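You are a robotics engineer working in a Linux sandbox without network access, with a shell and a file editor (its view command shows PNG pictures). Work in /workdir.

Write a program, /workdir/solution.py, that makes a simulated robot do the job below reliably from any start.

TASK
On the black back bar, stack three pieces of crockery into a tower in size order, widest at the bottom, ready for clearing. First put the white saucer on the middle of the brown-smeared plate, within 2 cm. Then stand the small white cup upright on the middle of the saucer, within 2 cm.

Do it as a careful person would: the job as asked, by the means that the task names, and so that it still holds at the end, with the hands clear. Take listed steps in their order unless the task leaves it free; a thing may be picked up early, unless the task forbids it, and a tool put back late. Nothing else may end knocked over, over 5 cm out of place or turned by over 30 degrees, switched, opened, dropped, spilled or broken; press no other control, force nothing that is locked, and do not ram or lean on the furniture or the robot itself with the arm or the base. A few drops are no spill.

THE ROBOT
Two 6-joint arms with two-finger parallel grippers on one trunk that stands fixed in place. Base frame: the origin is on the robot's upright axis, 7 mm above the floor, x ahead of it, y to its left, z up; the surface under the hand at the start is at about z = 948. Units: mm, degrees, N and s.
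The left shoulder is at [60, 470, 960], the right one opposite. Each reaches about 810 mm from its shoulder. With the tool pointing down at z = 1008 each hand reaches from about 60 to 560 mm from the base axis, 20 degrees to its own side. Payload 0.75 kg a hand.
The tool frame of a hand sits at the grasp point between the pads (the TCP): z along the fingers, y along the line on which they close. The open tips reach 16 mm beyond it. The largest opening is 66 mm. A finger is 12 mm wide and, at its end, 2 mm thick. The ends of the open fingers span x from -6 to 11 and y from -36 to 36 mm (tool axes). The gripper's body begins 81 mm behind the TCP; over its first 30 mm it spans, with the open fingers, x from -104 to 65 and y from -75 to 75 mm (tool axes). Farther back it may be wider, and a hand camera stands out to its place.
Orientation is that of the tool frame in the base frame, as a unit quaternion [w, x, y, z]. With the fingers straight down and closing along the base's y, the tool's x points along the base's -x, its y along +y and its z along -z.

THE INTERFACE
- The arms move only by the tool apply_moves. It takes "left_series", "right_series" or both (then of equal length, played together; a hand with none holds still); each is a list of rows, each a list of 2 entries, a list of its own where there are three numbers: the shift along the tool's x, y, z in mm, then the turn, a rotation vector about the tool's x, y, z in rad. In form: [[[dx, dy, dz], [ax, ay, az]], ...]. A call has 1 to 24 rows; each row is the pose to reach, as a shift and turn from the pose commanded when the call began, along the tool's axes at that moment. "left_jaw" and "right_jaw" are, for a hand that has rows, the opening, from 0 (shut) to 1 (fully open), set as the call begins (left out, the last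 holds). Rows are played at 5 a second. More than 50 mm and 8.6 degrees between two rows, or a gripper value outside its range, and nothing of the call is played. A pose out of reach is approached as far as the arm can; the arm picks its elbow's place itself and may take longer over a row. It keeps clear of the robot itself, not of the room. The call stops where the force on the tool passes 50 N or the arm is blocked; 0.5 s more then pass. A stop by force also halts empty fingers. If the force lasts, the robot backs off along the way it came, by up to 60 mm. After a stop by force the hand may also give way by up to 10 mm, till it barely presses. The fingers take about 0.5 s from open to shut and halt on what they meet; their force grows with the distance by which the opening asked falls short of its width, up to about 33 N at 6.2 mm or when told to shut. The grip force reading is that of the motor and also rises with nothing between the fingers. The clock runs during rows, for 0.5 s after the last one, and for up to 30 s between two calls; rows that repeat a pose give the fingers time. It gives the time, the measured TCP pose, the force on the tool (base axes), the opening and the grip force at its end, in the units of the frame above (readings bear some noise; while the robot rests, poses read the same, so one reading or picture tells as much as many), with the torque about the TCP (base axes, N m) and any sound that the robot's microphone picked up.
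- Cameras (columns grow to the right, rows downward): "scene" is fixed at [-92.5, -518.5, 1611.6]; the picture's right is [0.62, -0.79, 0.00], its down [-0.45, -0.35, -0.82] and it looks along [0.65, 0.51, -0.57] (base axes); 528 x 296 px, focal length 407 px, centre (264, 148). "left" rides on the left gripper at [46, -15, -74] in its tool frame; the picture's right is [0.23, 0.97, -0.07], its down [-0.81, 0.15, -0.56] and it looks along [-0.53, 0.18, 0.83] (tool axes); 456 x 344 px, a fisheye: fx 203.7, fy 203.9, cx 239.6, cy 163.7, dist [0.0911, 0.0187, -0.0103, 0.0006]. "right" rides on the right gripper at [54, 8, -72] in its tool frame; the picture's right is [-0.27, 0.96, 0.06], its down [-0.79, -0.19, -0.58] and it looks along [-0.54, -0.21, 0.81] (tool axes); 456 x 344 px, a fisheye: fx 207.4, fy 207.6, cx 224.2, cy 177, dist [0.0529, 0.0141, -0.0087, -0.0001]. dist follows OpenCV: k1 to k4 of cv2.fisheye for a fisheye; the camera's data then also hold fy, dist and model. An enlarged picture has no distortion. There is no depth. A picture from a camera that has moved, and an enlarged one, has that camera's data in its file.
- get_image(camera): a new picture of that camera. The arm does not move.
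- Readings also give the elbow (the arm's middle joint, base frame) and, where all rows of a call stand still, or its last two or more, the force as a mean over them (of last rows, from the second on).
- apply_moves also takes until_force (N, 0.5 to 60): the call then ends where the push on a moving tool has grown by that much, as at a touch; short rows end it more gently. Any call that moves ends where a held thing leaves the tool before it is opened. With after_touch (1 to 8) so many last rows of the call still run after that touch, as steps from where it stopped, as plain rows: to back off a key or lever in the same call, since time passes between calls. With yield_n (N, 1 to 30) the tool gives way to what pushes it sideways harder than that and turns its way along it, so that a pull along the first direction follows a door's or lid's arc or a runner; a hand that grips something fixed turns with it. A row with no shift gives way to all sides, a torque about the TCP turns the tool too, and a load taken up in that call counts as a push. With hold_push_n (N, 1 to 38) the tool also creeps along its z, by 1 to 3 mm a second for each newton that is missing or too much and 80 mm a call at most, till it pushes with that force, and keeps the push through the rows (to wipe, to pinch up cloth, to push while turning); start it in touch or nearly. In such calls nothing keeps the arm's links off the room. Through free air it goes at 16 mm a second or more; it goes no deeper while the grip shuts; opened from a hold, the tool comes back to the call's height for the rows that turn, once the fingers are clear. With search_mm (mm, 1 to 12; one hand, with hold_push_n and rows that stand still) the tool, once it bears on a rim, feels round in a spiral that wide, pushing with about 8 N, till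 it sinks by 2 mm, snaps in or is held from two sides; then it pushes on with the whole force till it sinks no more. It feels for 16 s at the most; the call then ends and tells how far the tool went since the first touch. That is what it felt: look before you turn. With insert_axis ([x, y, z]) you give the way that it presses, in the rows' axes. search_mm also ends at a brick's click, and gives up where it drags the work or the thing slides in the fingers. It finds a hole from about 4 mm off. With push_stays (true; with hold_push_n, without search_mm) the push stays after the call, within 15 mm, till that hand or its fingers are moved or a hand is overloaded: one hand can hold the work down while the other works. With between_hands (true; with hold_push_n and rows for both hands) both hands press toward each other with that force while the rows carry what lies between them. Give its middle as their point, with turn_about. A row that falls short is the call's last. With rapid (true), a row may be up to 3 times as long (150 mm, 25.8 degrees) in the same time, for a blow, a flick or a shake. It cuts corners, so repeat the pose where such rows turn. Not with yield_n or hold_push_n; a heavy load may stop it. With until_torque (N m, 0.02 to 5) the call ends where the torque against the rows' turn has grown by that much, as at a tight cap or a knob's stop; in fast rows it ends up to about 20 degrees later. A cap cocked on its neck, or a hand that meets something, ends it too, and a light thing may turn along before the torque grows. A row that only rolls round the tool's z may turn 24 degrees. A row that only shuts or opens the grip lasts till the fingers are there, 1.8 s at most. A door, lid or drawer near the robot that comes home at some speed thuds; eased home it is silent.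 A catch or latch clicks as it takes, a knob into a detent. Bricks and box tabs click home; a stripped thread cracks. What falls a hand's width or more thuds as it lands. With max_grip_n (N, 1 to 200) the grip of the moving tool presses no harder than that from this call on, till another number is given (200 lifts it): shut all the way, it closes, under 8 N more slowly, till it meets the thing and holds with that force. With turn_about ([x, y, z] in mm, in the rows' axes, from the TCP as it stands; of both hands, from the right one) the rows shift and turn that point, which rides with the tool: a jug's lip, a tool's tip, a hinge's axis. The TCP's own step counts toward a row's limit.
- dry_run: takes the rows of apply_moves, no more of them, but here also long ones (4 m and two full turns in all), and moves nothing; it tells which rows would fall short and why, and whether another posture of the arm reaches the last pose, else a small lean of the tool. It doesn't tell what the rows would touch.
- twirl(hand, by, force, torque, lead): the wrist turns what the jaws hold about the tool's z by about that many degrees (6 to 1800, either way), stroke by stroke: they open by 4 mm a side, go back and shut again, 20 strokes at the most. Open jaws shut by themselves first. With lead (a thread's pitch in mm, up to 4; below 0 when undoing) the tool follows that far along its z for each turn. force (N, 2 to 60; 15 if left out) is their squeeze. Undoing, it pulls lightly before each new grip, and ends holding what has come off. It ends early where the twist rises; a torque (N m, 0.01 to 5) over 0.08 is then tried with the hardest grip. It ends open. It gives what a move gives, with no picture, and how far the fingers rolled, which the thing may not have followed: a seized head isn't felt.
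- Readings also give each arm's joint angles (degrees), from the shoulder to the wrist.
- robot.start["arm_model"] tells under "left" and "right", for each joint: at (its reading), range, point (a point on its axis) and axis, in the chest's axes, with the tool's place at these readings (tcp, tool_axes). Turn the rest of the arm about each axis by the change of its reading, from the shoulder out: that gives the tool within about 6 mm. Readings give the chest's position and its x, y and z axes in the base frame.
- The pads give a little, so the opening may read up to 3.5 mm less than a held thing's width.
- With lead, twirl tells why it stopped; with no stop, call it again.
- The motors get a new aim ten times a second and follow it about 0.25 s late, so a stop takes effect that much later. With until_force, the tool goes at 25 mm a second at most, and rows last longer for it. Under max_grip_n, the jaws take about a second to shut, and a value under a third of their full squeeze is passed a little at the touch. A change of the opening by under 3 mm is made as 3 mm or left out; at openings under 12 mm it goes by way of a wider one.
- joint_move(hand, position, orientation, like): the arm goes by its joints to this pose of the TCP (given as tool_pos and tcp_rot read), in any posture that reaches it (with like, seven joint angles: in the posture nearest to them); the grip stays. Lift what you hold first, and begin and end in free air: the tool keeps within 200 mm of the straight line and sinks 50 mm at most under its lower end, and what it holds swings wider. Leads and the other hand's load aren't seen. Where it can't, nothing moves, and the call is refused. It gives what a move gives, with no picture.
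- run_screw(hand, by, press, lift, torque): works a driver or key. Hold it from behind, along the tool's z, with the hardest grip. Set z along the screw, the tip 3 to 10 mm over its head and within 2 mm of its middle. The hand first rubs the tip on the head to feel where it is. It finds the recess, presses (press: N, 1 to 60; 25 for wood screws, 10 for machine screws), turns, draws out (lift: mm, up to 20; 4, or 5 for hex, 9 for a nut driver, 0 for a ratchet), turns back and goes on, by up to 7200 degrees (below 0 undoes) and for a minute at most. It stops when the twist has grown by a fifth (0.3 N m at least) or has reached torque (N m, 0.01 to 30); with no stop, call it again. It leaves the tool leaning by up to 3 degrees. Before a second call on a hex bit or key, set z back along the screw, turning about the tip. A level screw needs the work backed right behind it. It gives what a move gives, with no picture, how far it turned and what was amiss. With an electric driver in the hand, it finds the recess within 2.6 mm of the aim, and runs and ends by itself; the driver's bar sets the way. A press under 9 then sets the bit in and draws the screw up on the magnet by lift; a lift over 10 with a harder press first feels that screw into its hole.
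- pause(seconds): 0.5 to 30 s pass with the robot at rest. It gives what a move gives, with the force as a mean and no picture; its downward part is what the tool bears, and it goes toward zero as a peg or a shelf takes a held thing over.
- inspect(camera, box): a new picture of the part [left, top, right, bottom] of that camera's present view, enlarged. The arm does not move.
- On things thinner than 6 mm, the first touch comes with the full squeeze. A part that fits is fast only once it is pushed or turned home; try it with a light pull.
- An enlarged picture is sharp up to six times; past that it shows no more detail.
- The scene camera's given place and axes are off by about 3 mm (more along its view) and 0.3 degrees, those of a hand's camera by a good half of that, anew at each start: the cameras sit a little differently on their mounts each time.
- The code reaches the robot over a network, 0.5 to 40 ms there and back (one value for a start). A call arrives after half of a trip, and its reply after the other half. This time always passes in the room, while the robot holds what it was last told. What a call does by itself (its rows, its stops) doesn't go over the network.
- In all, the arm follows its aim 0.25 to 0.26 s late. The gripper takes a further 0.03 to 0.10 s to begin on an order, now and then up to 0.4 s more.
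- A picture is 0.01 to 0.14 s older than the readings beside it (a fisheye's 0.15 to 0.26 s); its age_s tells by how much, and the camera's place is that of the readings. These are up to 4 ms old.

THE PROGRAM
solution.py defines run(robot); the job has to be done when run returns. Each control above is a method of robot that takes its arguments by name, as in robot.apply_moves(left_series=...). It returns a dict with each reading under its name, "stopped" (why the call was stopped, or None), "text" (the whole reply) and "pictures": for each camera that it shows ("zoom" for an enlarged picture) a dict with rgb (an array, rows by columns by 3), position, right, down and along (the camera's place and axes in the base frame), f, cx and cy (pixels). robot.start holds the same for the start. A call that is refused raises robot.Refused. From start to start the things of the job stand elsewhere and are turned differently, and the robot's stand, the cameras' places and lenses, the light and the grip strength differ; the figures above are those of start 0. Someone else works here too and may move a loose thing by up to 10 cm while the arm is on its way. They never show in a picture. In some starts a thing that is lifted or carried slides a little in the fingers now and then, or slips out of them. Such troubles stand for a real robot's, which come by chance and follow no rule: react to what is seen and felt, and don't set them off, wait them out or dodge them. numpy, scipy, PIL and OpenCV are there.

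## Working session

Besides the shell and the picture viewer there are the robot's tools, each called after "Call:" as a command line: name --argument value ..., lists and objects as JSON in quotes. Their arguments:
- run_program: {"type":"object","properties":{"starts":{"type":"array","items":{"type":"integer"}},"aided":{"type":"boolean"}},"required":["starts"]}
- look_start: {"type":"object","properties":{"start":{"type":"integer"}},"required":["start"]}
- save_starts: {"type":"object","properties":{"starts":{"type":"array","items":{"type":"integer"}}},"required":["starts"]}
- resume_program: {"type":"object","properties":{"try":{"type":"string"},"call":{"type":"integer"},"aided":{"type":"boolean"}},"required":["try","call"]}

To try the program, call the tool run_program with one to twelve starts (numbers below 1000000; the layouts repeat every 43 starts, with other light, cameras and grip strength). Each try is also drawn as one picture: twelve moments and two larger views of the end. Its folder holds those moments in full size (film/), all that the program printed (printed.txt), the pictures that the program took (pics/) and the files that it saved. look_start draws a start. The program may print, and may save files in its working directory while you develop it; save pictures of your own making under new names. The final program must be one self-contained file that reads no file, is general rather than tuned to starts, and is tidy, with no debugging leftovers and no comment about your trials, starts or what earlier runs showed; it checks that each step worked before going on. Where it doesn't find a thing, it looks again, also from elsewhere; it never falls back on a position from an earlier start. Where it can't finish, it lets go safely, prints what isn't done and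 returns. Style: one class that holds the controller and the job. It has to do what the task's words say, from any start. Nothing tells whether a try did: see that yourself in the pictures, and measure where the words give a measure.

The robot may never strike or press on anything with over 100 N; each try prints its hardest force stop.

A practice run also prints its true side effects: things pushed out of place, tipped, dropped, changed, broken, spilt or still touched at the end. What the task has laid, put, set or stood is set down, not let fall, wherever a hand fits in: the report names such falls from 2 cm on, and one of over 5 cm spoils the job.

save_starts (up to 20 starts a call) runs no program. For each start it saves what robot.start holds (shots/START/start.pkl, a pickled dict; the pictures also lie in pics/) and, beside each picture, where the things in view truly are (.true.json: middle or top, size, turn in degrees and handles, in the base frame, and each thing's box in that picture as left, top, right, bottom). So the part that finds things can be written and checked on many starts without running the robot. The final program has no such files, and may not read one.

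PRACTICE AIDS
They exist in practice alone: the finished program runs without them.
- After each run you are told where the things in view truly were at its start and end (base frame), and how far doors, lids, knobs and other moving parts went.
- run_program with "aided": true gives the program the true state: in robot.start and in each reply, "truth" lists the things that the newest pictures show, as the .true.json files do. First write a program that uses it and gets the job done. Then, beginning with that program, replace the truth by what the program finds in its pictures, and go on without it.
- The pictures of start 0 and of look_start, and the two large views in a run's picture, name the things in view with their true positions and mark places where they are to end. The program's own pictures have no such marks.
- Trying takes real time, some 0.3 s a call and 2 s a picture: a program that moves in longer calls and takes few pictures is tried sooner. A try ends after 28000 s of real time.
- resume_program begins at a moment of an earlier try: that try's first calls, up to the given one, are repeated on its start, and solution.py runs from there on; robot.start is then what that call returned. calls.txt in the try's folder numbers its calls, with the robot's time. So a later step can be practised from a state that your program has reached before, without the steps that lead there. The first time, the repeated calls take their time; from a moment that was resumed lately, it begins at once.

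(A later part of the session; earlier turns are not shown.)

```bash
cd /workdir && cat vis.py arm.py job.py > solution.py && cp solution.py final_v3.py && python3 -c "import solution" && grep -n "truth\|open(\|pickle" solution.py; awk 'length>120{print FILENAME": "FNR}' solution.py; python3 -m pyflakes solution.py 2>&1 | head; sed -n 60,340p vis.py
```

```text
python3.13: No module named pyflakes
    return np.stack([pic["cx"] - 0.5 + pic["f"] * gain * x,
                     pic["cy"] - 0.5 + pic.get("fy", pic["f"]) * gain * y], -1)


def rays(pic, pixels):
    """Unit lines of sight, in the base frame, of a picture's pixels."""
    pixels = np.asarray(pixels, float)
    x = (pixels[..., 0] + 0.5 - pic["cx"]) / pic["f"]
    y = (pixels[..., 1] + 0.5 - pic["cy"]) / pic.get("fy", pic["f"])
    z = np.ones_like(x)
    if pic.get("model") == "fisheye":
        r = np.hypot(x, y) + 1e-9
        t = r
        for _ in range(10):
            t = r / (1 + sum(k * np.minimum(t, 1.5) ** (2 * i + 2) for i, k in enumerate(pic["dist"])))
        x, y, z = x / r * np.sin(t), y / r * np.sin(t), np.cos(t)
    return unit(x[..., None] * pic["right"] + y[..., None] * pic["down"] + z[..., None] * pic["along"])


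def sample(image, pixels):
    """Values of a one-channel image between its pixels; nan outside."""
    return ndimage.map_coordinates(image, [pixels[..., 1], pixels[..., 0]], order=1, cval=np.nan)


def hide(pic, bodies):
    """Mark the parts of a picture that convex bodies, given by their corners, cover."""
    mask = np.zeros(np.shape(pic["rgb"])[:2], np.uint8)
    for corners in bodies:
        ahead = corners[(corners - pic["position"]) @ pic["along"] > 2]
        if len(ahead) > 2:
            cv2.fillConvexPoly(mask, cv2.convexHull(np.clip(project(pic, ahead), -2e4, 2e4).astype(np.int32)), 1)
    return dict(pic, hidden=cv2.dilate(mask, np.ones((11, 11))).astype(np.float32) + pic.get("hidden", 0))


def in_sight(pic, pixels):
    """Whether pixels lie in the picture and are not marked as covered."""
    return sample(pic.get("hidden", 0 * channel(pic, "red")), pixels) < 0.5


def channel(pic, name):
    """'white' is high on clean china only, 'bright' on smeared china too."""
    if name not in pic:
        rgb = cv2.GaussianBlur(np.asarray(pic["rgb"], np.float32), (0, 0), 0.6)
        pic["white"], pic["bright"] = rgb.min(2), rgb.max(2)
        pic["red"], pic["green"], pic["blue"] = rgb[..., 0], rgb[..., 1], rgb[..., 2]
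    return pic[name]


def circle(piece, radius, height, count=48):
    """Points on a ring about a piece's axis; radius and height are at scale 1."""
    a, b = across(piece["axis"])
    t = np.arange(count)[:, None] * 2 * np.pi / count
    return piece["foot"] + piece["scale"] * (height * piece["axis"] + radius * (np.cos(t) * a + np.sin(t) * b))


def surface(piece):
    """Points on a piece's outside, without a cup's handle."""
    return np.vstack([circle(piece, r, h, 72) for r, h in PROFILES[piece["kind"]]])


def ground(kind, points, scale):
    """The height of a dish's upper face, or of the bar beside it, under points given from the dish's foot."""
    (well, _), _, (radius, top) = PROFILES[kind] * scale
    out = np.linalg.norm(points[..., :2], axis=-1)
    return np.interp(out, [well, radius, radius + 3, radius + 4], [WELL * scale, top, top, 0])


def make_piece(kind, foot, scale, axis=UP):
    return {"kind": kind, "foot": np.array(foot, float), "scale": float(scale), "axis": unit(axis)}


def moved(piece, shift, rotvec=(0, 0, 0), about=0.0):
    """A piece shifted, then turned about a point."""
    return dict(piece, foot=about + turn(rotvec) @ (piece["foot"] + shift - about), axis=turn(rotvec) @ piece["axis"])


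def apart(first, second):
    """The level distance between two pieces' feet."""
    return np.linalg.norm((first["foot"] - second["foot"])[:2])


def fit_outline(pic, guess, slack, reach, any_ground=False):
    """Fit a piece's outline to the bright-to-dark edges of a picture.

    slack: how far (sideways mm, height mm, lean degrees, scale) the piece may be from the guess.
    reach: how far from the guessed outline edges are sought, in mm.
    any_ground: take every change of colour for an edge, as the piece is not seen against the black bar.
    The result also has support, the share of its outline that lies on edges, and strain, the slack that it took.
    """
    count = 72
    names = ["red", "green", "blue"] if any_ground else ["bright" if guess["kind"] == "plate" else "white"]
    eye = np.asarray(pic["position"], float)
    top = PROFILES[guess["kind"]][-1, 1]
    pivot = guess["foot"] + guess["axis"] * top * guess["scale"]
    view = unit(pivot - eye)
    plane = np.array(across(view))
    lean = np.array(across(guess["axis"]))
    sigma = np.array([slack[0], slack[0], slack[1], np.radians(slack[2]), np.radians(slack[2]), slack[3]])

    def piece_at(x):
        x = x * sigma
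        axis, scale = unit(guess["axis"] + x[3:5] @ lean), guess["scale"] + x[5]
        shift = x[:2] @ lean + x[2] * guess["axis"]
        return make_piece(guess["kind"], pivot + shift - axis * top * scale, scale, axis)

    def flat(x):
        d = surface(piece_at(x)) - eye
        return d @ plane.T / np.maximum(d @ view, 5.0)[:, None]

    def pixels(points):
        return project(pic, eye + 100 * (view + points @ plane))

    x = np.zeros(6)
    pixel = 1e-3 / max(np.sqrt(abs(np.linalg.det(pixels(1e-3 * np.eye(2)) - pixels(np.zeros(2))))), 1e-3)
    width = float(np.clip(reach / np.linalg.norm(pivot - eye) / pixel, 3.0, 80.0))
    widths = [width, width] + [w for w in width * 0.55 ** np.arange(1, 7) if w > 3] + [3.0, 3.0]
    for width in widths:
        hull = cv2.convexHull((flat(x) * 1e3).astype(np.float32))[:, 0].astype(float) / 1e3
        sides = np.roll(hull, -1, 0) - hull
        lengths = np.linalg.norm(sides, axis=1)
        ends = np.cumsum(lengths)
        at = (np.arange(count) + 0.5) / count * ends[-1]
        i = np.searchsorted(ends, at)
        points = hull[i] + sides[i] * (1 - (ends[i] - at) / lengths[i])[:, None]
        normals = unit(sides[i][:, ::-1] * [1, -1])
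        steps = np.arange(-np.ceil(width) - 2, np.ceil(width) + 2.1, 0.5)
        probes = pixels(points[:, None] + normals[:, None] * (steps * pixel)[:, None])
        lines = np.stack([sample(channel(pic, name), probes) for name in names], -1)
        drop = np.nan_to_num(lines[:, :-6] - lines[:, 6:] + lines[:, 2:-4] - lines[:, 4:-2]) / 1.5
        drop = np.sqrt((drop ** 2).mean(-1)) if any_ground else drop[..., 0]
        steps = steps[3:-3]
        j = np.argmax((drop * (1 - 0.5 * (steps / width) ** 2))[:, 1:-1], 1) + 1
        rows = np.arange(count)
        before, peak, after = drop[rows, j - 1], drop[rows, j], drop[rows, j + 1]
        offset = steps[j] + 0.25 * np.clip((after - before) / np.maximum(2 * peak - before - after, 1e-3), -2, 2)
        shown = in_sight(pic, pixels(points))
        strong = peak > (8.0 if any_ground else max(10.0, 0.2 * np.percentile(peak, 75)))
        strong &= shown & in_sight(pic, pixels(points + normals * offset[:, None] * pixel))
        edge = (points * normals).sum(1) + offset * pixel

        def misfit(x):
            return ((flat(x) @ normals.T).max(0) - edge) / pixel

        for tolerance in np.array([0.6, 0.3, 0.15]) * width:
            r = misfit(x)
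            slope = np.stack([(misfit(x + 0.01 * e) - r) / 0.01 for e in np.eye(6)], 1)
            weight = strong / (1 + (r / tolerance) ** 2) ** 2 / (0.5 * width) ** 2
            x = x - np.linalg.solve(slope.T * weight @ slope + np.eye(6), slope.T @ (weight * r) + x)
            x = np.clip(x, -5, 5)
    size = ends[-1] / pixel / (2 * np.pi)
    hits = strong & (abs(misfit(x)) < 0.5 + 0.012 * size)
    return dict(piece_at(x), support=hits.sum() / max(shown.sum(), 0.55 * count), strain=np.abs(x).max())


def best_fit(pic, guesses, slack, allowed=lambda piece: True):
    """The best outline against any ground that one of the guesses leads to; earlier ones are preferred."""
    best = dict(guesses[0], support=0.0)
    for guess in guesses:
        seen = fit_outline(pic, fit_outline(pic, guess, slack, 4, True), slack, 2, True)
        if seen["support"] > best["support"] + 0.05 and allowed(seen):
            best = seen
        if best["support"] > 0.85:
            break
    return best


def ring_centres(pic, height, radius, near, within, count):
    """Likely centres of a bright level ring at a height, best first, as (votes, x, y)."""
    if "edges" not in pic:
        grey = channel(pic, "red")
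        rows, columns = np.nonzero(cv2.Canny(grey.astype(np.uint8), 60, 120, L2gradient=True))
        uphill = unit(np.stack([ndimage.gaussian_filter(grey, 1.0, order=order)[rows, columns] + 1e-6
                                for order in ((0, 1), (1, 0))], 1))
        at = np.stack([columns, rows], 1)
        pic["edges"] = rays(pic, [at, at + uphill[:, ::-1] * [1, -1], at + uphill])[:, in_sight(pic, at)]
    sight = pic["edges"][:, (pic["edges"][..., 2] < -0.1).all(0)]
    point, along, inward = pic["position"][:2] + sight[..., :2] * (height - pic["position"][2]) / sight[..., 2:]
    length = np.linalg.norm(along - point, axis=1)
    normal = (along - point)[:, ::-1] * [1, -1] / length[:, None]
    votes = point + radius * normal * np.sign((normal * (inward - point)).sum(1))[:, None]
    bins = [near[i] + np.arange(-within, within + 4.0, 4.0) for i in (0, 1)]
    tally = np.histogram2d(votes[:, 0], votes[:, 1], bins, weights=np.minimum(length / radius, 0.2))[0]
    tally = ndimage.gaussian_filter(tally, 0.6 + radius / 80)
    i, j = np.nonzero((tally == ndimage.maximum_filter(tally, 9)) & (tally > 0.012))
    return sorted(zip(tally[i, j], bins[0][i] + 2, bins[1][j] + 2), reverse=True)[:count]


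def smear(pic, piece):
    """How patchily brown the china inside an outline is; infinite where it is no china or holds food."""
    radius, top = PROFILES[piece["kind"]][-1]
    at = project(pic, [circle(piece, radius * part, top - 5 * (1 - part), 36) for part in np.linspace(0.05, 0.88, 18)])
    rgb = 1 + np.nan_to_num(np.stack([sample(channel(pic, name), at) for name in ("red", "green", "blue")], -1))
    shown = in_sight(pic, at)
    if shown.mean() < 0.1:
        return np.inf

    def whitest(among):
        return among & (rgb.min(-1) >= np.percentile(rgb[among].min(-1), 88))

    lit = shown & (rgb[..., 0] >= 0.5 * np.percentile(rgb[shown, 0], 90))
    white = rgb[whitest(shown)].mean(0)
    red, green, blue = np.moveaxis(rgb / white, -1, 0)
    warmth = (red - blue) / red
    # Glare is clipped to pure white, so beside it the camera's colour cast would pass for a smear or a band.
    matt = lit & (rgb.max(-1) < 246)
    matt = matt if matt.sum() > 0.1 * lit.sum() else lit
    greenness = green - red - max(0.0, (green - red)[whitest(matt)].mean())
    green_band = piece["kind"] != "cup" and np.percentile(greenness * lit, 60, axis=1)[12:].max() > 0.05
    food = ((warmth > 0.5) & lit & (red > 0.7))[:9].mean() > 0.06
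    if white.mean() < 90 or np.ptp(white) > 0.36 * white.max() or food or green_band:
        return np.inf
    return np.ptp(np.percentile(warmth[matt], [40, 92]))


def looks_right(pic, piece):
    return smear(pic, piece) < {"saucer": 0.07, "cup": 0.2, "plate": 0.5}[piece["kind"]]


def search(pic, kind, level, scale, near, within, slack, count=6):
    """Outlines of a kind that stand at a level near a place, best first."""
    radius, top = PROFILES[kind][-1] * scale
    found = [fit_outline(pic, make_piece(kind, [x, y, level], scale), slack, 0.25 * radius + 3)
             for _, x, y in ring_centres(pic, level + top, radius, near, within, count)]
    distinct = []
    for piece in sorted(found, key=lambda piece: -piece["support"]):
        if piece["support"] > 0.45 and all(apart(piece, other) > radius for other in distinct):
            distinct.append(piece)
    return distinct


def find_rim(pic, kind, base, within):
    """Where a piece's rim shows best if the piece rests on or against another one, china on china."""
    a, b = across(base["axis"])
    radius, top = PROFILES[kind][-1]
    image = channel(pic, "white")
    t = np.arange(40)[:, None] * 2 * np.pi / 40
    spokes = np.cos(t) * a + np.sin(t) * b
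    centre = np.zeros(2)
    coarse = 1.25 if kind == "cup" else 3.0
    for extent, step in ((within, coarse), (coarse, coarse / 4)):
        line = np.arange(-extent, extent + step / 2, step)
        shifts = centre + np.stack(np.meshgrid(line, line), -1).reshape(-1, 2)
        offset = np.linalg.norm(shifts, axis=1, keepdims=True) + 1e-6
        rise, lean = (np.interp(offset, RESTS[kind][:, 0], RESTS[kind][:, i]) for i in (1, 2))
        feet = base["foot"] + base["scale"] * (shifts @ [a, b] + rise * base["axis"])
        axes = unit(base["axis"] + np.tan(np.radians(lean)) * (shifts @ [a, b]) / offset)
        out = unit(spokes - (axes @ spokes.T / (axes @ base["axis"])[:, None])[..., None] * base["axis"])

        def ring(extra):
            points = feet[:, None] + base["scale"] * (top * axes[:, None] + (radius + extra) * out)
            return sample(image, project(pic, points))

        if kind == "cup":
            lip = ring(-1.5)
            contrast = np.minimum(lip - ring(-5.0), 2 * (lip - ring(2.0)) + 0.04 * lip) / (lip + 20) / 0.08
        else:
            inside = ring(-1.0 - 0.7 * step)
            contrast = (inside - ring(1.5 + 0.7 * step)) / (inside + 60) / 0.08
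        scores = np.clip(np.nan_to_num(contrast), -1, 1).mean(1)
        best = np.argmax(scores)
        centre = shifts[best]
    return dict(make_piece(kind, feet[best], base["scale"], axes[best]), support=scores[best])


def handle_bearing(pic, cup, dishes):
    """The direction (degrees) in which a cup's handle stands out; None unless it shows against the bare bar."""
    image = channel(pic, "white")
    body = project(pic, np.vstack([circle(cup, r + 2, h) for r, h in PROFILES["cup"]]))
    body = cv2.convexHull(body.astype(np.float32))
    # What is left when thin bright things are wiped out is the bar behind them, with its glare.
    brush = cv2.getStructuringElement(cv2.MORPH_ELLIPSE, (int(0.2 * np.sqrt(cv2.contourArea(body))) | 1,) * 2)
    loops = project(pic, [circle(cup, r, h, 72) for r, h in HANDLE])
    behind = sample(cv2.morphologyEx(image, cv2.MORPH_OPEN, brush), loops)
    china = np.median(np.nan_to_num(sample(image, project(pic, circle(cup, 20, 40)))))
    shown = np.array([[cv2.pointPolygonTest(body, (float(u), float(v)), False) < 0 for u, v in ring] for ring in loops])
    shown &= in_sight(hide(pic, [surface(dish) for dish in dishes]), loops)
    whiteness = (sample(image, loops) - behind) / np.maximum(china - behind, 40)
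    score = np.where(shown, np.clip(4 * whiteness - 1.2, -1, 1), 0).mean(0)
    best = np.argmax(ndimage.gaussian_filter1d(score, 0.7, mode="wrap"))
    out = circle(cup, 1, 0, 72)[best] - cup["foot"]
    return np.degrees(np.arctan2(out[1], out[0])) if score[best] > 0.15 else None
```

Call:
run_program --starts '[21500,21501,21502,21503,21504,21505,21506,21507,21508,21509,21510,21511]'

```text
start 21500: the program ran to its end; ended at 149 s after 124 calls; force stops 0; side effects: none; picture: runs/047_start21500/film.png
truly, at the start (base frame, mm): saucer middle [447.0, 145.0, 955.0], turned -34.0 degrees; used plate top [470.0, -234.0, 956.0], turned -35.0 degrees; espresso cup middle [696.0, -368.0, 976.0], turned 10.0 degrees; used plate middle [470.0, -234.0, 956.0], turned 145.0 degrees; roll drawer middle [434.0, -49.0, 805.0], slid to 67.3 (shut 0.0, open 374.0)
truly, at the end (base frame, mm): saucer middle [473.0, -230.0, 962.0], turned -65.0 degrees; used plate top [470.0, -233.0, 956.0], turned -35.0 degrees; espresso cup middle [482.0, -228.0, 990.0], turned 30.0 degrees; chicken pie middle [420.0, 675.0, 975.0], turned 5.0 degrees; pie plate middle [420.0, 675.0, 956.0], turned 5.0 degrees; used plate middle [470.0, -233.0, 956.0], turned 145.0 degrees; spare till roll middle [412.0, 216.0, 791.0], turned 5.0 degrees
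truly, parts that move: roll drawer slides from 0 (shut) to 374 (open) mm: 67.3 at the start, 67.3 to 67.3 on the way, 67.3 at the end

start 21501: the program ran to its end; ended at 146 s after 118 calls; force stops 0; side effects: none; picture: runs/047_start21501/film.png
truly, at the start (base frame, mm): saucer middle [388.0, 208.0, 934.0], turned 130.0 degrees; used plate top [521.0, -93.0, 935.0], turned 47.0 degrees; espresso cup middle [532.0, -253.0, 955.0], turned -10.0 degrees; used plate middle [521.0, -93.0, 935.0], turned -133.0 degrees; roll drawer middle [498.0, 100.0, 787.0], slid to 0.0 (shut 0.0, open 366.0)
truly, at the end (base frame, mm): saucer middle [530.0, -89.0, 941.0], turned 108.0 degrees; used plate top [520.0, -94.0, 935.0], turned 47.0 degrees; espresso cup middle [540.0, -85.0, 969.0], turned 9.0 degrees
truly, parts that move: roll drawer slides from 0 (shut) to 366 (open) mm: 0 at the start, 0 to 0 on the way, 0 at the end

start 21502: the program ran to its end; ended at 162 s after 126 calls; force stops 0; side effects: none; picture: runs/047_start21502/film.png
truly, at the start (base frame, mm): saucer middle [559.0, 239.0, 869.0], turned 153.0 degrees; used plate top [550.0, -22.0, 870.0], turned 26.0 degrees; espresso cup middle [626.0, -205.0, 888.0], turned 4.0 degrees; used plate middle [550.0, -22.0, 870.0], turned -154.0 degrees; sponge middle [694.0, 282.0, 879.0]
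truly, at the end (base frame, mm): saucer middle [552.0, -23.0, 876.0], turned 136.0 degrees; used plate top [549.0, -21.0, 870.0], turned 26.0 degrees; espresso cup middle [560.0, -19.0, 901.0], turned 23.0 degrees; chicken pie middle [369.0, 761.0, 887.0], turned 0.0 degrees; pie plate middle [369.0, 761.0, 870.0], turned 0.0 degrees
Looking again: the cup has been moved.

start 21503: the program ran to its end; ended at 150 s after 121 calls; force stops 0; side effects: none; picture: runs/047_start21503/film.png
truly, at the start (base frame, mm): saucer middle [493.0, 354.0, 851.0], turned 147.0 degrees; used plate top [408.0, 95.0, 851.0], turned 80.0 degrees; espresso cup middle [406.0, -175.0, 869.0], turned -12.0 degrees; used plate middle [408.0, 95.0, 852.0], turned -100.0 degrees; roll drawer middle [427.0, 56.0, 718.0], slid to 0.0 (shut 0.0, open 332.0); sponge middle [728.0, 288.0, 860.0]
truly, at the end (base frame, mm): saucer middle [416.0, 93.0, 857.0], turned 107.0 degrees; used plate top [409.0, 95.0, 851.0], turned 80.0 degrees; espresso cup middle [426.0, 95.0, 882.0], turned 13.0 degrees
truly, parts that move: roll drawer slides from 0 (shut) to 332 (open) mm: 0 at the start, 0 to 0 on the way, 0 at the end

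start 21504: the program ran to its end; ended at 141 s after 116 calls; force stops 0; side effects: none; picture: runs/047_start21504/film.png
truly, at the start (base frame, mm): saucer middle [531.0, 366.0, 867.0], turned 59.0 degrees; used plate top [655.0, 149.0, 868.0], turned 81.0 degrees; espresso cup middle [503.0, -49.0, 886.0], turned 8.0 degrees
truly, at the end (base frame, mm): saucer middle [663.0, 144.0, 873.0], turned 45.0 degrees; used plate top [654.0, 149.0, 868.0], turned 81.0 degrees; espresso cup middle [675.0, 149.0, 899.0], turned 20.0 degrees
truly, parts that move: roll drawer slides from 0 (shut) to 340 (open) mm: 0 at the start, 0 to 0 on the way, 0 at the end

start 21505: the program ran to its end; ended at 147 s after 126 calls; force stops 0; side effects: none; picture: runs/047_start21505/film.png
truly, at the start (base frame, mm): saucer middle [638.0, 564.0, 963.0], turned 77.0 degrees; used plate top [602.0, 289.0, 964.0], turned 72.0 degrees; espresso cup middle [706.0, 123.0, 984.0], turned -13.0 degrees; used plate middle [602.0, 289.0, 964.0], turned -108.0 degrees; roll drawer middle [455.0, 575.0, 812.0], slid to 63.3 (shut 0.0, open 376.0)
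truly, at the end (base frame, mm): saucer middle [610.0, 287.0, 970.0], turned 49.0 degrees; used plate top [603.0, 289.0, 964.0], turned 72.0 degrees; espresso cup middle [620.0, 287.0, 999.0], turned -2.0 degrees; used plate middle [603.0, 289.0, 964.0], turned -108.0 degrees; roll drawer middle [455.0, 575.0, 812.0], slid to 63.3 (shut 0.0, open 376.0)
truly, parts that move: roll drawer slides from 0 (shut) to 376 (open) mm: 63.3 at the start, 63.3 to 63.3 on the way, 63.3 at the end

start 21506: the program ran to its end; ended at 153 s after 127 calls; force stops 0; side effects: none; picture: runs/047_start21506/film.png
truly, at the start (base frame, mm): saucer middle [475.0, 264.0, 848.0], turned 137.0 degrees; used plate top [520.0, 19.0, 849.0], turned 22.0 degrees; espresso cup middle [370.0, -168.0, 867.0], turned -10.0 degrees; used plate middle [520.0, 19.0, 849.0], turned -158.0 degrees; roll drawer middle [445.0, 120.0, 717.0], slid to 39.2 (shut 0.0, open 327.0); sponge middle [664.0, 281.0, 858.0]
truly, at the end (base frame, mm): saucer middle [525.0, 19.0, 855.0], turned 116.0 degrees; used plate top [520.0, 19.0, 849.0], turned 22.0 degrees; espresso cup middle [533.0, 22.0, 879.0], turned 14.0 degrees; chicken pie middle [484.0, 739.0, 866.0], turned 33.0 degrees; pie plate middle [484.0, 739.0, 849.0], turned 33.0 degrees
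truly, parts that move: roll drawer slides from 0 (shut) to 327 (open) mm: 39.2 at the start, 39.2 to 39.2 on the way, 39.2 at the end
Looking again: the cup has been moved.

start 21507: the program ran to its end; ended at 133 s after 117 calls; force stops 0; side effects: none; picture: runs/047_start21507/film.png
truly, at the start (base frame, mm): saucer middle [421.0, 137.0, 926.0], turned 24.0 degrees; used plate top [523.0, -139.0, 927.0], turned 55.0 degrees; espresso cup middle [712.0, -130.0, 947.0], turned 6.0 degrees; used plate middle [523.0, -139.0, 927.0], turned -125.0 degrees; roll drawer middle [437.0, 237.0, 781.0], slid to 61.1 (shut 0.0, open 362.0)
truly, at the end (base frame, mm): saucer middle [521.0, -132.0, 933.0], turned -8.0 degrees; used plate top [523.0, -139.0, 927.0], turned 55.0 degrees; espresso cup middle [530.0, -129.0, 961.0], turned 13.0 degrees
truly, parts that move: roll drawer slides from 0 (shut) to 362 (open) mm: 61.1 at the start, 61.1 to 61.1 on the way, 61.1 at the end

start 21508: the program ran to its end; ended at 150 s after 117 calls; force stops 0; side effects: none; picture: runs/047_start21508/film.png
truly, at the start (base frame, mm): saucer middle [469.0, 191.0, 836.0], turned 105.0 degrees; used plate top [607.0, -60.0, 836.0], turned 68.0 degrees; espresso cup middle [507.0, -215.0, 854.0], turned -15.0 degrees; used plate middle [607.0, -60.0, 836.0], turned -112.0 degrees; roll drawer middle [375.0, 46.0, 705.0], slid to 47.4 (shut 0.0, open 325.0)
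truly, at the end (base frame, mm): saucer middle [601.0, -54.0, 842.0], turned 94.0 degrees; used plate top [607.0, -60.0, 836.0], turned 68.0 degrees; espresso cup middle [609.0, -52.0, 867.0], turned -8.0 degrees
truly, parts that move: roll drawer slides from 0 (shut) to 325 (open) mm: 47.4 at the start, 47.4 to 47.4 on the way, 47.4 at the end

start 21509: the program ran to its end; ended at 144 s after 123 calls; force stops 0; side effects: none; picture: runs/047_start21509/film.png
truly, at the start (base frame, mm): saucer middle [384.0, 420.0, 884.0], turned -22.0 degrees; used plate top [443.0, 208.0, 885.0], turned -164.0 degrees; espresso cup middle [437.0, -74.0, 904.0], turned 21.0 degrees; used plate middle [443.0, 208.0, 885.0], turned 16.0 degrees; sponge middle [642.0, 510.0, 894.0]
truly, at the end (base frame, mm): saucer middle [442.0, 208.0, 891.0], turned -6.0 degrees; used plate top [441.0, 210.0, 885.0], turned -163.0 degrees; espresso cup middle [452.0, 208.0, 917.0], turned 24.0 degrees; used plate middle [441.0, 210.0, 885.0], turned 17.0 degrees; chicken pie middle [333.0, 809.0, 903.0], turned -11.0 degrees; pie plate middle [333.0, 809.0, 885.0], turned -11.0 degrees; sausage roll middle [595.0, 650.0, 898.0], turned 12.0 degrees; sponge middle [642.0, 510.0, 894.0]
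truly, parts that move: roll drawer slides from 0 (shut) to 342 (open) mm: 0 at the start, 0 to 0 on the way, 0 at the end

start 21510: the program ran to its end; ended at 260 s after 183 calls; force stops 0; side effects: none; picture: runs/047_start21510/film.png
truly, at the start (base frame, mm): saucer middle [360.0, 278.0, 930.0], turned 167.0 degrees; used plate top [486.0, -52.0, 931.0], turned 74.0 degrees; espresso cup middle [509.0, -288.0, 951.0], turned 23.0 degrees; used plate middle [486.0, -52.0, 931.0], turned -106.0 degrees; roll drawer middle [420.0, 110.0, 785.0], slid to 61.0 (shut 0.0, open 362.0)
truly, at the end (base frame, mm): saucer middle [485.0, -52.0, 937.0], turned 156.0 degrees; used plate top [486.0, -52.0, 931.0], turned 74.0 degrees; espresso cup middle [492.0, -44.0, 965.0], turned 40.0 degrees
truly, parts that move: roll drawer slides from 0 (shut) to 362 (open) mm: 61 at the start, 61 to 61 on the way, 61 at the end
Looking again: the cup has been moved.

start 21511: the program ran to its end; ended at 143 s after 118 calls; force stops 0; side effects: none; picture: runs/047_start21511/film.png
truly, at the start (base frame, mm): saucer middle [501.0, 322.0, 882.0], turned 35.0 degrees; used plate top [414.0, 17.0, 883.0], turned 168.0 degrees; espresso cup middle [585.0, 16.0, 902.0], turned 2.0 degrees; used plate middle [414.0, 17.0, 883.0], turned -12.0 degrees; roll drawer middle [388.0, 172.0, 745.0], slid to 27.0 (shut 0.0, open 342.0)
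truly, at the end (base frame, mm): saucer middle [417.0, 11.0, 889.0], turned 1.0 degrees; used plate top [414.0, 16.0, 883.0], turned 168.0 degrees; espresso cup middle [428.0, 12.0, 915.0], turned 12.0 degrees
truly, parts that move: roll drawer slides from 0 (shut) to 342 (open) mm: 27 at the start, 27 to 27 on the way, 27 at the end
```

View /workdir/runs/047_start21510/film.png

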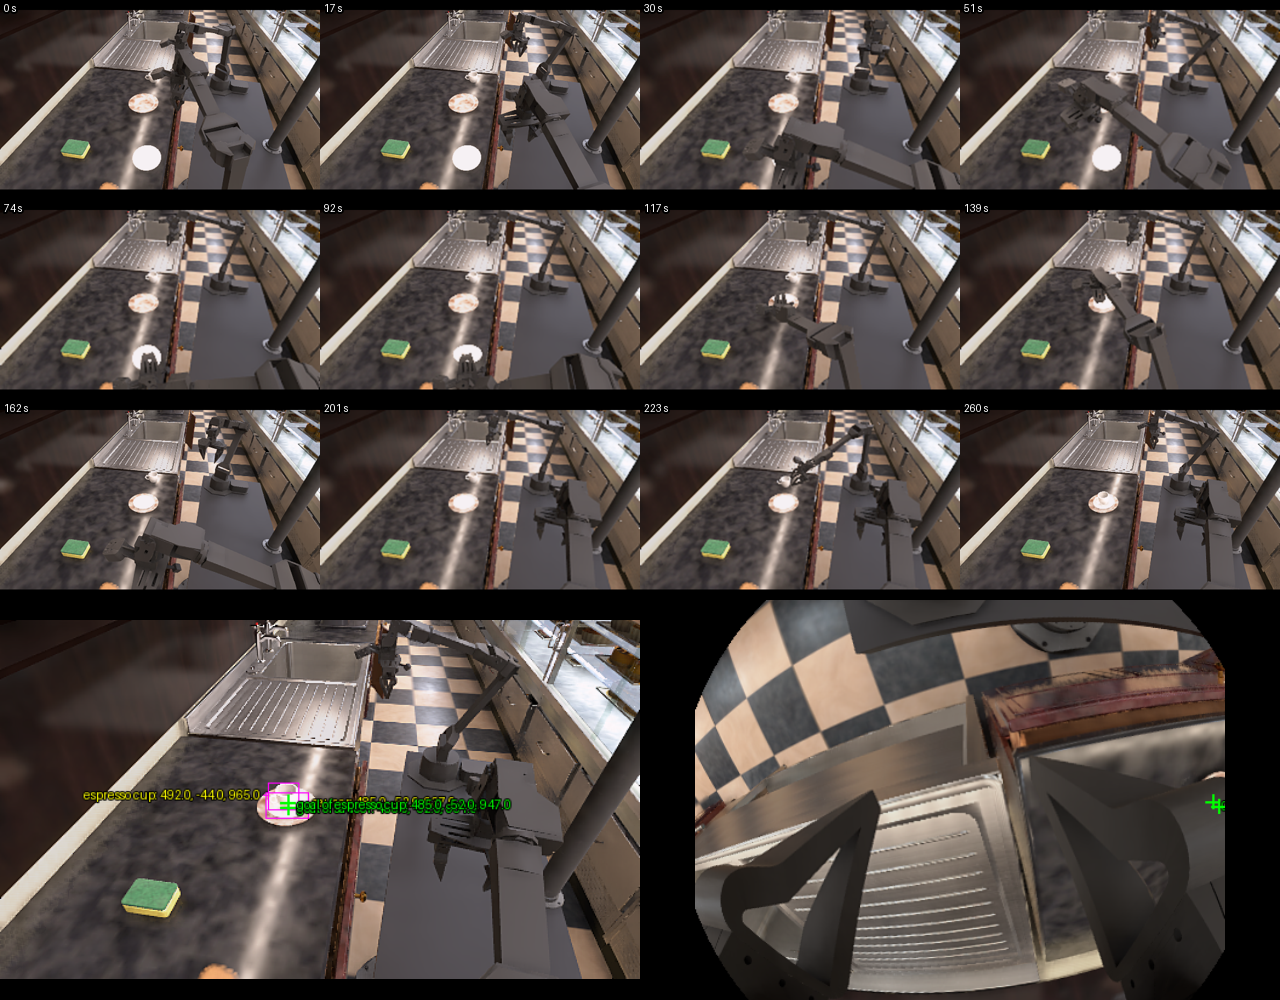

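Call:
run_program --starts '[21512,21513,21514,21515,21516,21517,21518,21519,21520,21521,21522,21523]'

```text
start 21512: the program ran to its end; ended at 139 s after 121 calls; force stops 0; side effects: none; picture: runs/048_start21512/film.png
truly, at the start (base frame, mm): saucer middle [419.0, 352.0, 841.0], turned -101.0 degrees; used plate top [457.0, 48.0, 841.0], turned -31.0 degrees; espresso cup middle [535.0, -210.0, 859.0], turned 8.0 degrees; used plate middle [457.0, 48.0, 842.0], turned 149.0 degrees; sponge middle [645.0, 319.0, 850.0]; roll drawer middle [459.0, 145.0, 709.0], slid to 0.0 (shut 0.0, open 330.0); sausage roll middle [630.0, 582.0, 854.0], turned -31.0 degrees
truly, at the end (base frame, mm): saucer middle [456.0, 68.0, 847.0], turned -115.0 degrees; used plate top [456.0, 55.0, 841.0], turned -32.0 degrees; espresso cup middle [463.0, 71.0, 872.0], turned 33.0 degrees
truly, parts that move: roll drawer slides from 0 (shut) to 330 (open) mm: 0 at the start, 0 to 0 on the way, 0 at the end

start 21513: the program ran to its end; ended at 170 s after 135 calls; force stops 0; side effects: none; picture: runs/048_start21513/film.png
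truly, at the start (base frame, mm): saucer middle [292.0, 129.0, 853.0], turned -130.0 degrees; used plate top [324.0, -109.0, 854.0], turned -8.0 degrees; espresso cup middle [497.0, -187.0, 872.0], turned 17.0 degrees; used plate middle [324.0, -109.0, 854.0], turned 172.0 degrees; roll drawer middle [375.0, 55.0, 720.0], slid to 0.0 (shut 0.0, open 331.0); sponge middle [649.0, 143.0, 862.0]
truly, at the end (base frame, mm): saucer middle [329.0, -116.0, 859.0], turned -141.0 degrees; used plate top [323.0, -109.0, 854.0], turned -8.0 degrees; espresso cup middle [334.0, -110.0, 884.0], turned 36.0 degrees; chicken pie middle [378.0, 690.0, 870.0], turned -5.0 degrees; pie plate middle [378.0, 690.0, 854.0], turned -5.0 degrees
truly, parts that move: roll drawer slides from 0 (shut) to 331 (open) mm: 0 at the start, 0 to 0 on the way, 0 at the end

start 21514: the program ran to its end; ended at 133 s after 119 calls; force stops 0; side effects: none; picture: runs/048_start21514/film.png
truly, at the start (base frame, mm): saucer middle [468.0, 522.0, 982.0], turned 61.0 degrees; used plate top [573.0, 250.0, 983.0], turned -101.0 degrees; espresso cup middle [394.0, 76.0, 1003.0], turned -15.0 degrees; used plate middle [573.0, 250.0, 983.0], turned 79.0 degrees; roll drawer middle [471.0, 383.0, 830.0], slid to 53.1 (shut 0.0, open 379.0)
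truly, at the end (base frame, mm): saucer middle [569.0, 246.0, 989.0], turned 33.0 degrees; used plate top [574.0, 250.0, 983.0], turned -101.0 degrees; espresso cup middle [579.0, 248.0, 1018.0], turned 11.0 degrees; roll drawer middle [471.0, 383.0, 830.0], slid to 53.1 (shut 0.0, open 379.0); spare till roll middle [470.0, 480.0, 815.0], turned 3.0 degrees; spare till roll middle [465.0, 566.0, 815.0], turned 3.0 degrees; used plate middle [574.0, 250.0, 983.0], turned 79.0 degrees; spare till roll middle [460.0, 652.0, 815.0], turned 3.0 degrees
truly, parts that move: roll drawer slides from 0 (shut) to 379 (open) mm: 53.1 at the start, 53.1 to 53.1 on the way, 53.1 at the end

start 21515: the program ran to its end; ended at 153 s after 128 calls; force stops 0; side effects: none; picture: runs/048_start21515/film.png
truly, at the start (base frame, mm): saucer middle [524.0, 419.0, 946.0], turned -12.0 degrees; used plate top [526.0, 230.0, 947.0], turned -106.0 degrees; espresso cup middle [530.0, -114.0, 967.0], turned -19.0 degrees; chicken pie middle [499.0, 836.0, 965.0], turned 37.0 degrees; pie plate middle [499.0, 836.0, 947.0], turned 37.0 degrees
truly, at the end (base frame, mm): saucer middle [532.0, 228.0, 953.0], turned -34.0 degrees; used plate top [526.0, 230.0, 947.0], turned -106.0 degrees; espresso cup middle [541.0, 227.0, 981.0], turned 0.0 degrees; used plate middle [526.0, 230.0, 947.0], turned 74.0 degrees
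truly, parts that move: roll drawer slides from 0 (shut) to 371 (open) mm: 31.7 at the start, 31.7 to 31.7 on the way, 31.7 at the end

start 21516: the program ran to its end; ended at 147 s after 124 calls; force stops 0; side effects: none; picture: runs/048_start21516/film.png
truly, at the start (base frame, mm): saucer middle [559.0, 148.0, 935.0], turned 78.0 degrees; used plate top [486.0, -59.0, 936.0], turned 33.0 degrees; espresso cup middle [706.0, -292.0, 955.0], turned 10.0 degrees; used plate middle [486.0, -59.0, 936.0], turned -147.0 degrees; chicken pie middle [500.0, 861.0, 954.0], turned -2.0 degrees; pie plate middle [500.0, 861.0, 936.0], turned -2.0 degrees
truly, at the end (base frame, mm): saucer middle [474.0, -45.0, 942.0], turned 63.0 degrees; used plate top [477.0, -49.0, 936.0], turned 34.0 degrees; espresso cup middle [481.0, -38.0, 970.0], turned 33.0 degrees
truly, parts that move: roll drawer slides from 0 (shut) to 364 (open) mm: 0 at the start, 0 to 0 on the way, 0 at the end

start 21517: the program ran to its end; ended at 132 s after 114 calls; force stops 0; side effects: none; picture: runs/048_start21517/film.png
truly, at the start (base frame, mm): saucer middle [432.0, -81.0, 889.0], turned -31.0 degrees; used plate top [490.0, -265.0, 889.0], turned 89.0 degrees; espresso cup middle [615.0, -417.0, 908.0], turned 6.0 degrees; chicken pie middle [508.0, 540.0, 907.0], turned -16.0 degrees; pie plate middle [508.0, 540.0, 890.0], turned -16.0 degrees; used plate middle [490.0, -265.0, 890.0], turned -91.0 degrees
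truly, at the end (base frame, mm): saucer middle [497.0, -266.0, 895.0], turned -48.0 degrees; used plate top [490.0, -265.0, 889.0], turned 89.0 degrees; espresso cup middle [505.0, -262.0, 921.0], turned 25.0 degrees; chicken pie middle [508.0, 540.0, 907.0], turned -16.0 degrees; pie plate middle [508.0, 540.0, 890.0], turned -16.0 degrees; used plate middle [490.0, -265.0, 890.0], turned -91.0 degrees
truly, parts that move: roll drawer slides from 0 (shut) to 343 (open) mm: 0 at the start, 0 to 0 on the way, 0 at the end

start 21518: the program ran to its end; ended at 146 s after 125 calls; force stops 0; side effects: none; picture: runs/048_start21518/film.png
truly, at the start (base frame, mm): saucer middle [603.0, 350.0, 984.0], turned 101.0 degrees; used plate top [489.0, 98.0, 985.0], turned 166.0 degrees; espresso cup middle [615.0, -133.0, 1005.0], turned -11.0 degrees
truly, at the end (base frame, mm): saucer middle [490.0, 89.0, 991.0], turned 82.0 degrees; used plate top [487.0, 100.0, 985.0], turned 166.0 degrees; espresso cup middle [498.0, 87.0, 1020.0], turned 17.0 degrees
truly, parts that move: roll drawer slides from 0 (shut) to 379 (open) mm: 0 at the start, 0 to 0 on the way, 0 at the end

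start 21519: the program ran to its end; ended at 140 s after 115 calls; force stops 0; side effects: none; picture: runs/048_start21519/film.png
truly, at the start (base frame, mm): saucer middle [440.0, 110.0, 840.0], turned -56.0 degrees; used plate top [421.0, -76.0, 841.0], turned -77.0 degrees; espresso cup middle [573.0, -191.0, 858.0], turned -10.0 degrees; used plate middle [421.0, -76.0, 841.0], turned 103.0 degrees; roll drawer middle [429.0, 121.0, 709.0], slid to 0.0 (shut 0.0, open 328.0)
truly, at the end (base frame, mm): saucer middle [421.0, -76.0, 846.0], turned -71.0 degrees; used plate top [419.0, -74.0, 841.0], turned -77.0 degrees; espresso cup middle [430.0, -74.0, 871.0], turned 9.0 degrees; chicken pie middle [347.0, 749.0, 857.0], turned 6.0 degrees; pie plate middle [347.0, 749.0, 841.0], turned 6.0 degrees
truly, parts that move: roll drawer slides from 0 (shut) to 328 (open) mm: 0 at the start, 0 to 0 on the way, 0 at the end

start 21520: the program ran to its end; ended at 141 s after 117 calls; force stops 0; side effects: none; picture: runs/048_start21520/film.png
truly, at the start (base frame, mm): saucer middle [399.0, 245.0, 866.0], turned 129.0 degrees; used plate top [481.0, 1.0, 867.0], turned 52.0 degrees; espresso cup middle [342.0, -176.0, 886.0], turned -15.0 degrees; used plate middle [481.0, 1.0, 867.0], turned -128.0 degrees; roll drawer middle [428.0, 93.0, 731.0], slid to 49.4 (shut 0.0, open 339.0); sponge middle [648.0, 243.0, 876.0]
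truly, at the end (base frame, mm): saucer middle [488.0, -4.0, 873.0], turned 117.0 degrees; used plate top [480.0, 1.0, 867.0], turned 52.0 degrees; espresso cup middle [499.0, -4.0, 899.0], turned 3.0 degrees
truly, parts that move: roll drawer slides from 0 (shut) to 339 (open) mm: 49.4 at the start, 49.4 to 49.4 on the way, 49.4 at the end

start 21521: the program ran to its end; ended at 148 s after 125 calls; force stops 0; side effects: none; picture: runs/048_start21521/film.png
truly, at the start (base frame, mm): saucer middle [520.0, -146.0, 965.0], turned -76.0 degrees; used plate top [610.0, -434.0, 966.0], turned 43.0 degrees; espresso cup middle [781.0, -624.0, 986.0], turned -5.0 degrees; chicken pie middle [583.0, 440.0, 985.0], turned -6.0 degrees; pie plate middle [583.0, 440.0, 966.0], turned -6.0 degrees; used plate middle [610.0, -434.0, 966.0], turned -137.0 degrees; roll drawer middle [515.0, -282.0, 815.0], slid to 0.0 (shut 0.0, open 375.0)
truly, at the end (base frame, mm): saucer middle [611.0, -430.0, 972.0], turned -108.0 degrees; used plate top [610.0, -434.0, 966.0], turned 43.0 degrees; espresso cup middle [619.0, -429.0, 1001.0], turned 10.0 degrees; chicken pie middle [583.0, 440.0, 985.0], turned -6.0 degrees; pie plate middle [583.0, 440.0, 966.0], turned -6.0 degrees
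truly, parts that move: roll drawer slides from 0 (shut) to 375 (open) mm: 0 at the start, 0 to 0 on the way, 0 at the end

start 21522: the program ran to its end; ended at 195 s after 157 calls; force stops 0; side effects: none; picture: runs/048_start21522/film.png
truly, at the start (base frame, mm): saucer middle [579.0, 276.0, 949.0], turned 41.0 degrees; used plate top [546.0, 58.0, 950.0], turned 59.0 degrees; espresso cup middle [417.0, -184.0, 970.0], turned 7.0 degrees; used plate middle [546.0, 58.0, 950.0], turned -121.0 degrees
truly, at the end (base frame, mm): saucer middle [553.0, 54.0, 956.0], turned 16.0 degrees; used plate top [547.0, 57.0, 950.0], turned 59.0 degrees; espresso cup middle [565.0, 52.0, 984.0], turned -4.0 degrees
truly, parts that move: roll drawer slides from 0 (shut) to 368 (open) mm: 0 at the start, 0 to 0 on the way, 0 at the end

start 21523: the program ran to its end; ended at 151 s after 122 calls; force stops 0; side effects: none; picture: runs/048_start21523/film.png
truly, at the start (base frame, mm): saucer middle [411.0, 258.0, 860.0], turned -21.0 degrees; used plate top [369.0, 74.0, 861.0], turned -43.0 degrees; espresso cup middle [549.0, -196.0, 879.0], turned -5.0 degrees; used plate middle [369.0, 74.0, 861.0], turned 137.0 degrees; roll drawer middle [430.0, 56.0, 726.0], slid to 0.0 (shut 0.0, open 335.0)
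truly, at the end (base frame, mm): saucer middle [370.0, 69.0, 867.0], turned -38.0 degrees; used plate top [368.0, 76.0, 861.0], turned -43.0 degrees; espresso cup middle [381.0, 70.0, 892.0], turned 19.0 degrees; chicken pie middle [487.0, 696.0, 878.0], turned -53.0 degrees; pie plate middle [487.0, 696.0, 861.0], turned -53.0 degrees; sausage roll middle [629.0, 491.0, 874.0], turned -47.0 degrees
truly, parts that move: roll drawer slides from 0 (shut) to 335 (open) mm: 0 at the start, 0 to 0 on the way, 0 at the end
Looking again: the cup has been moved.
```

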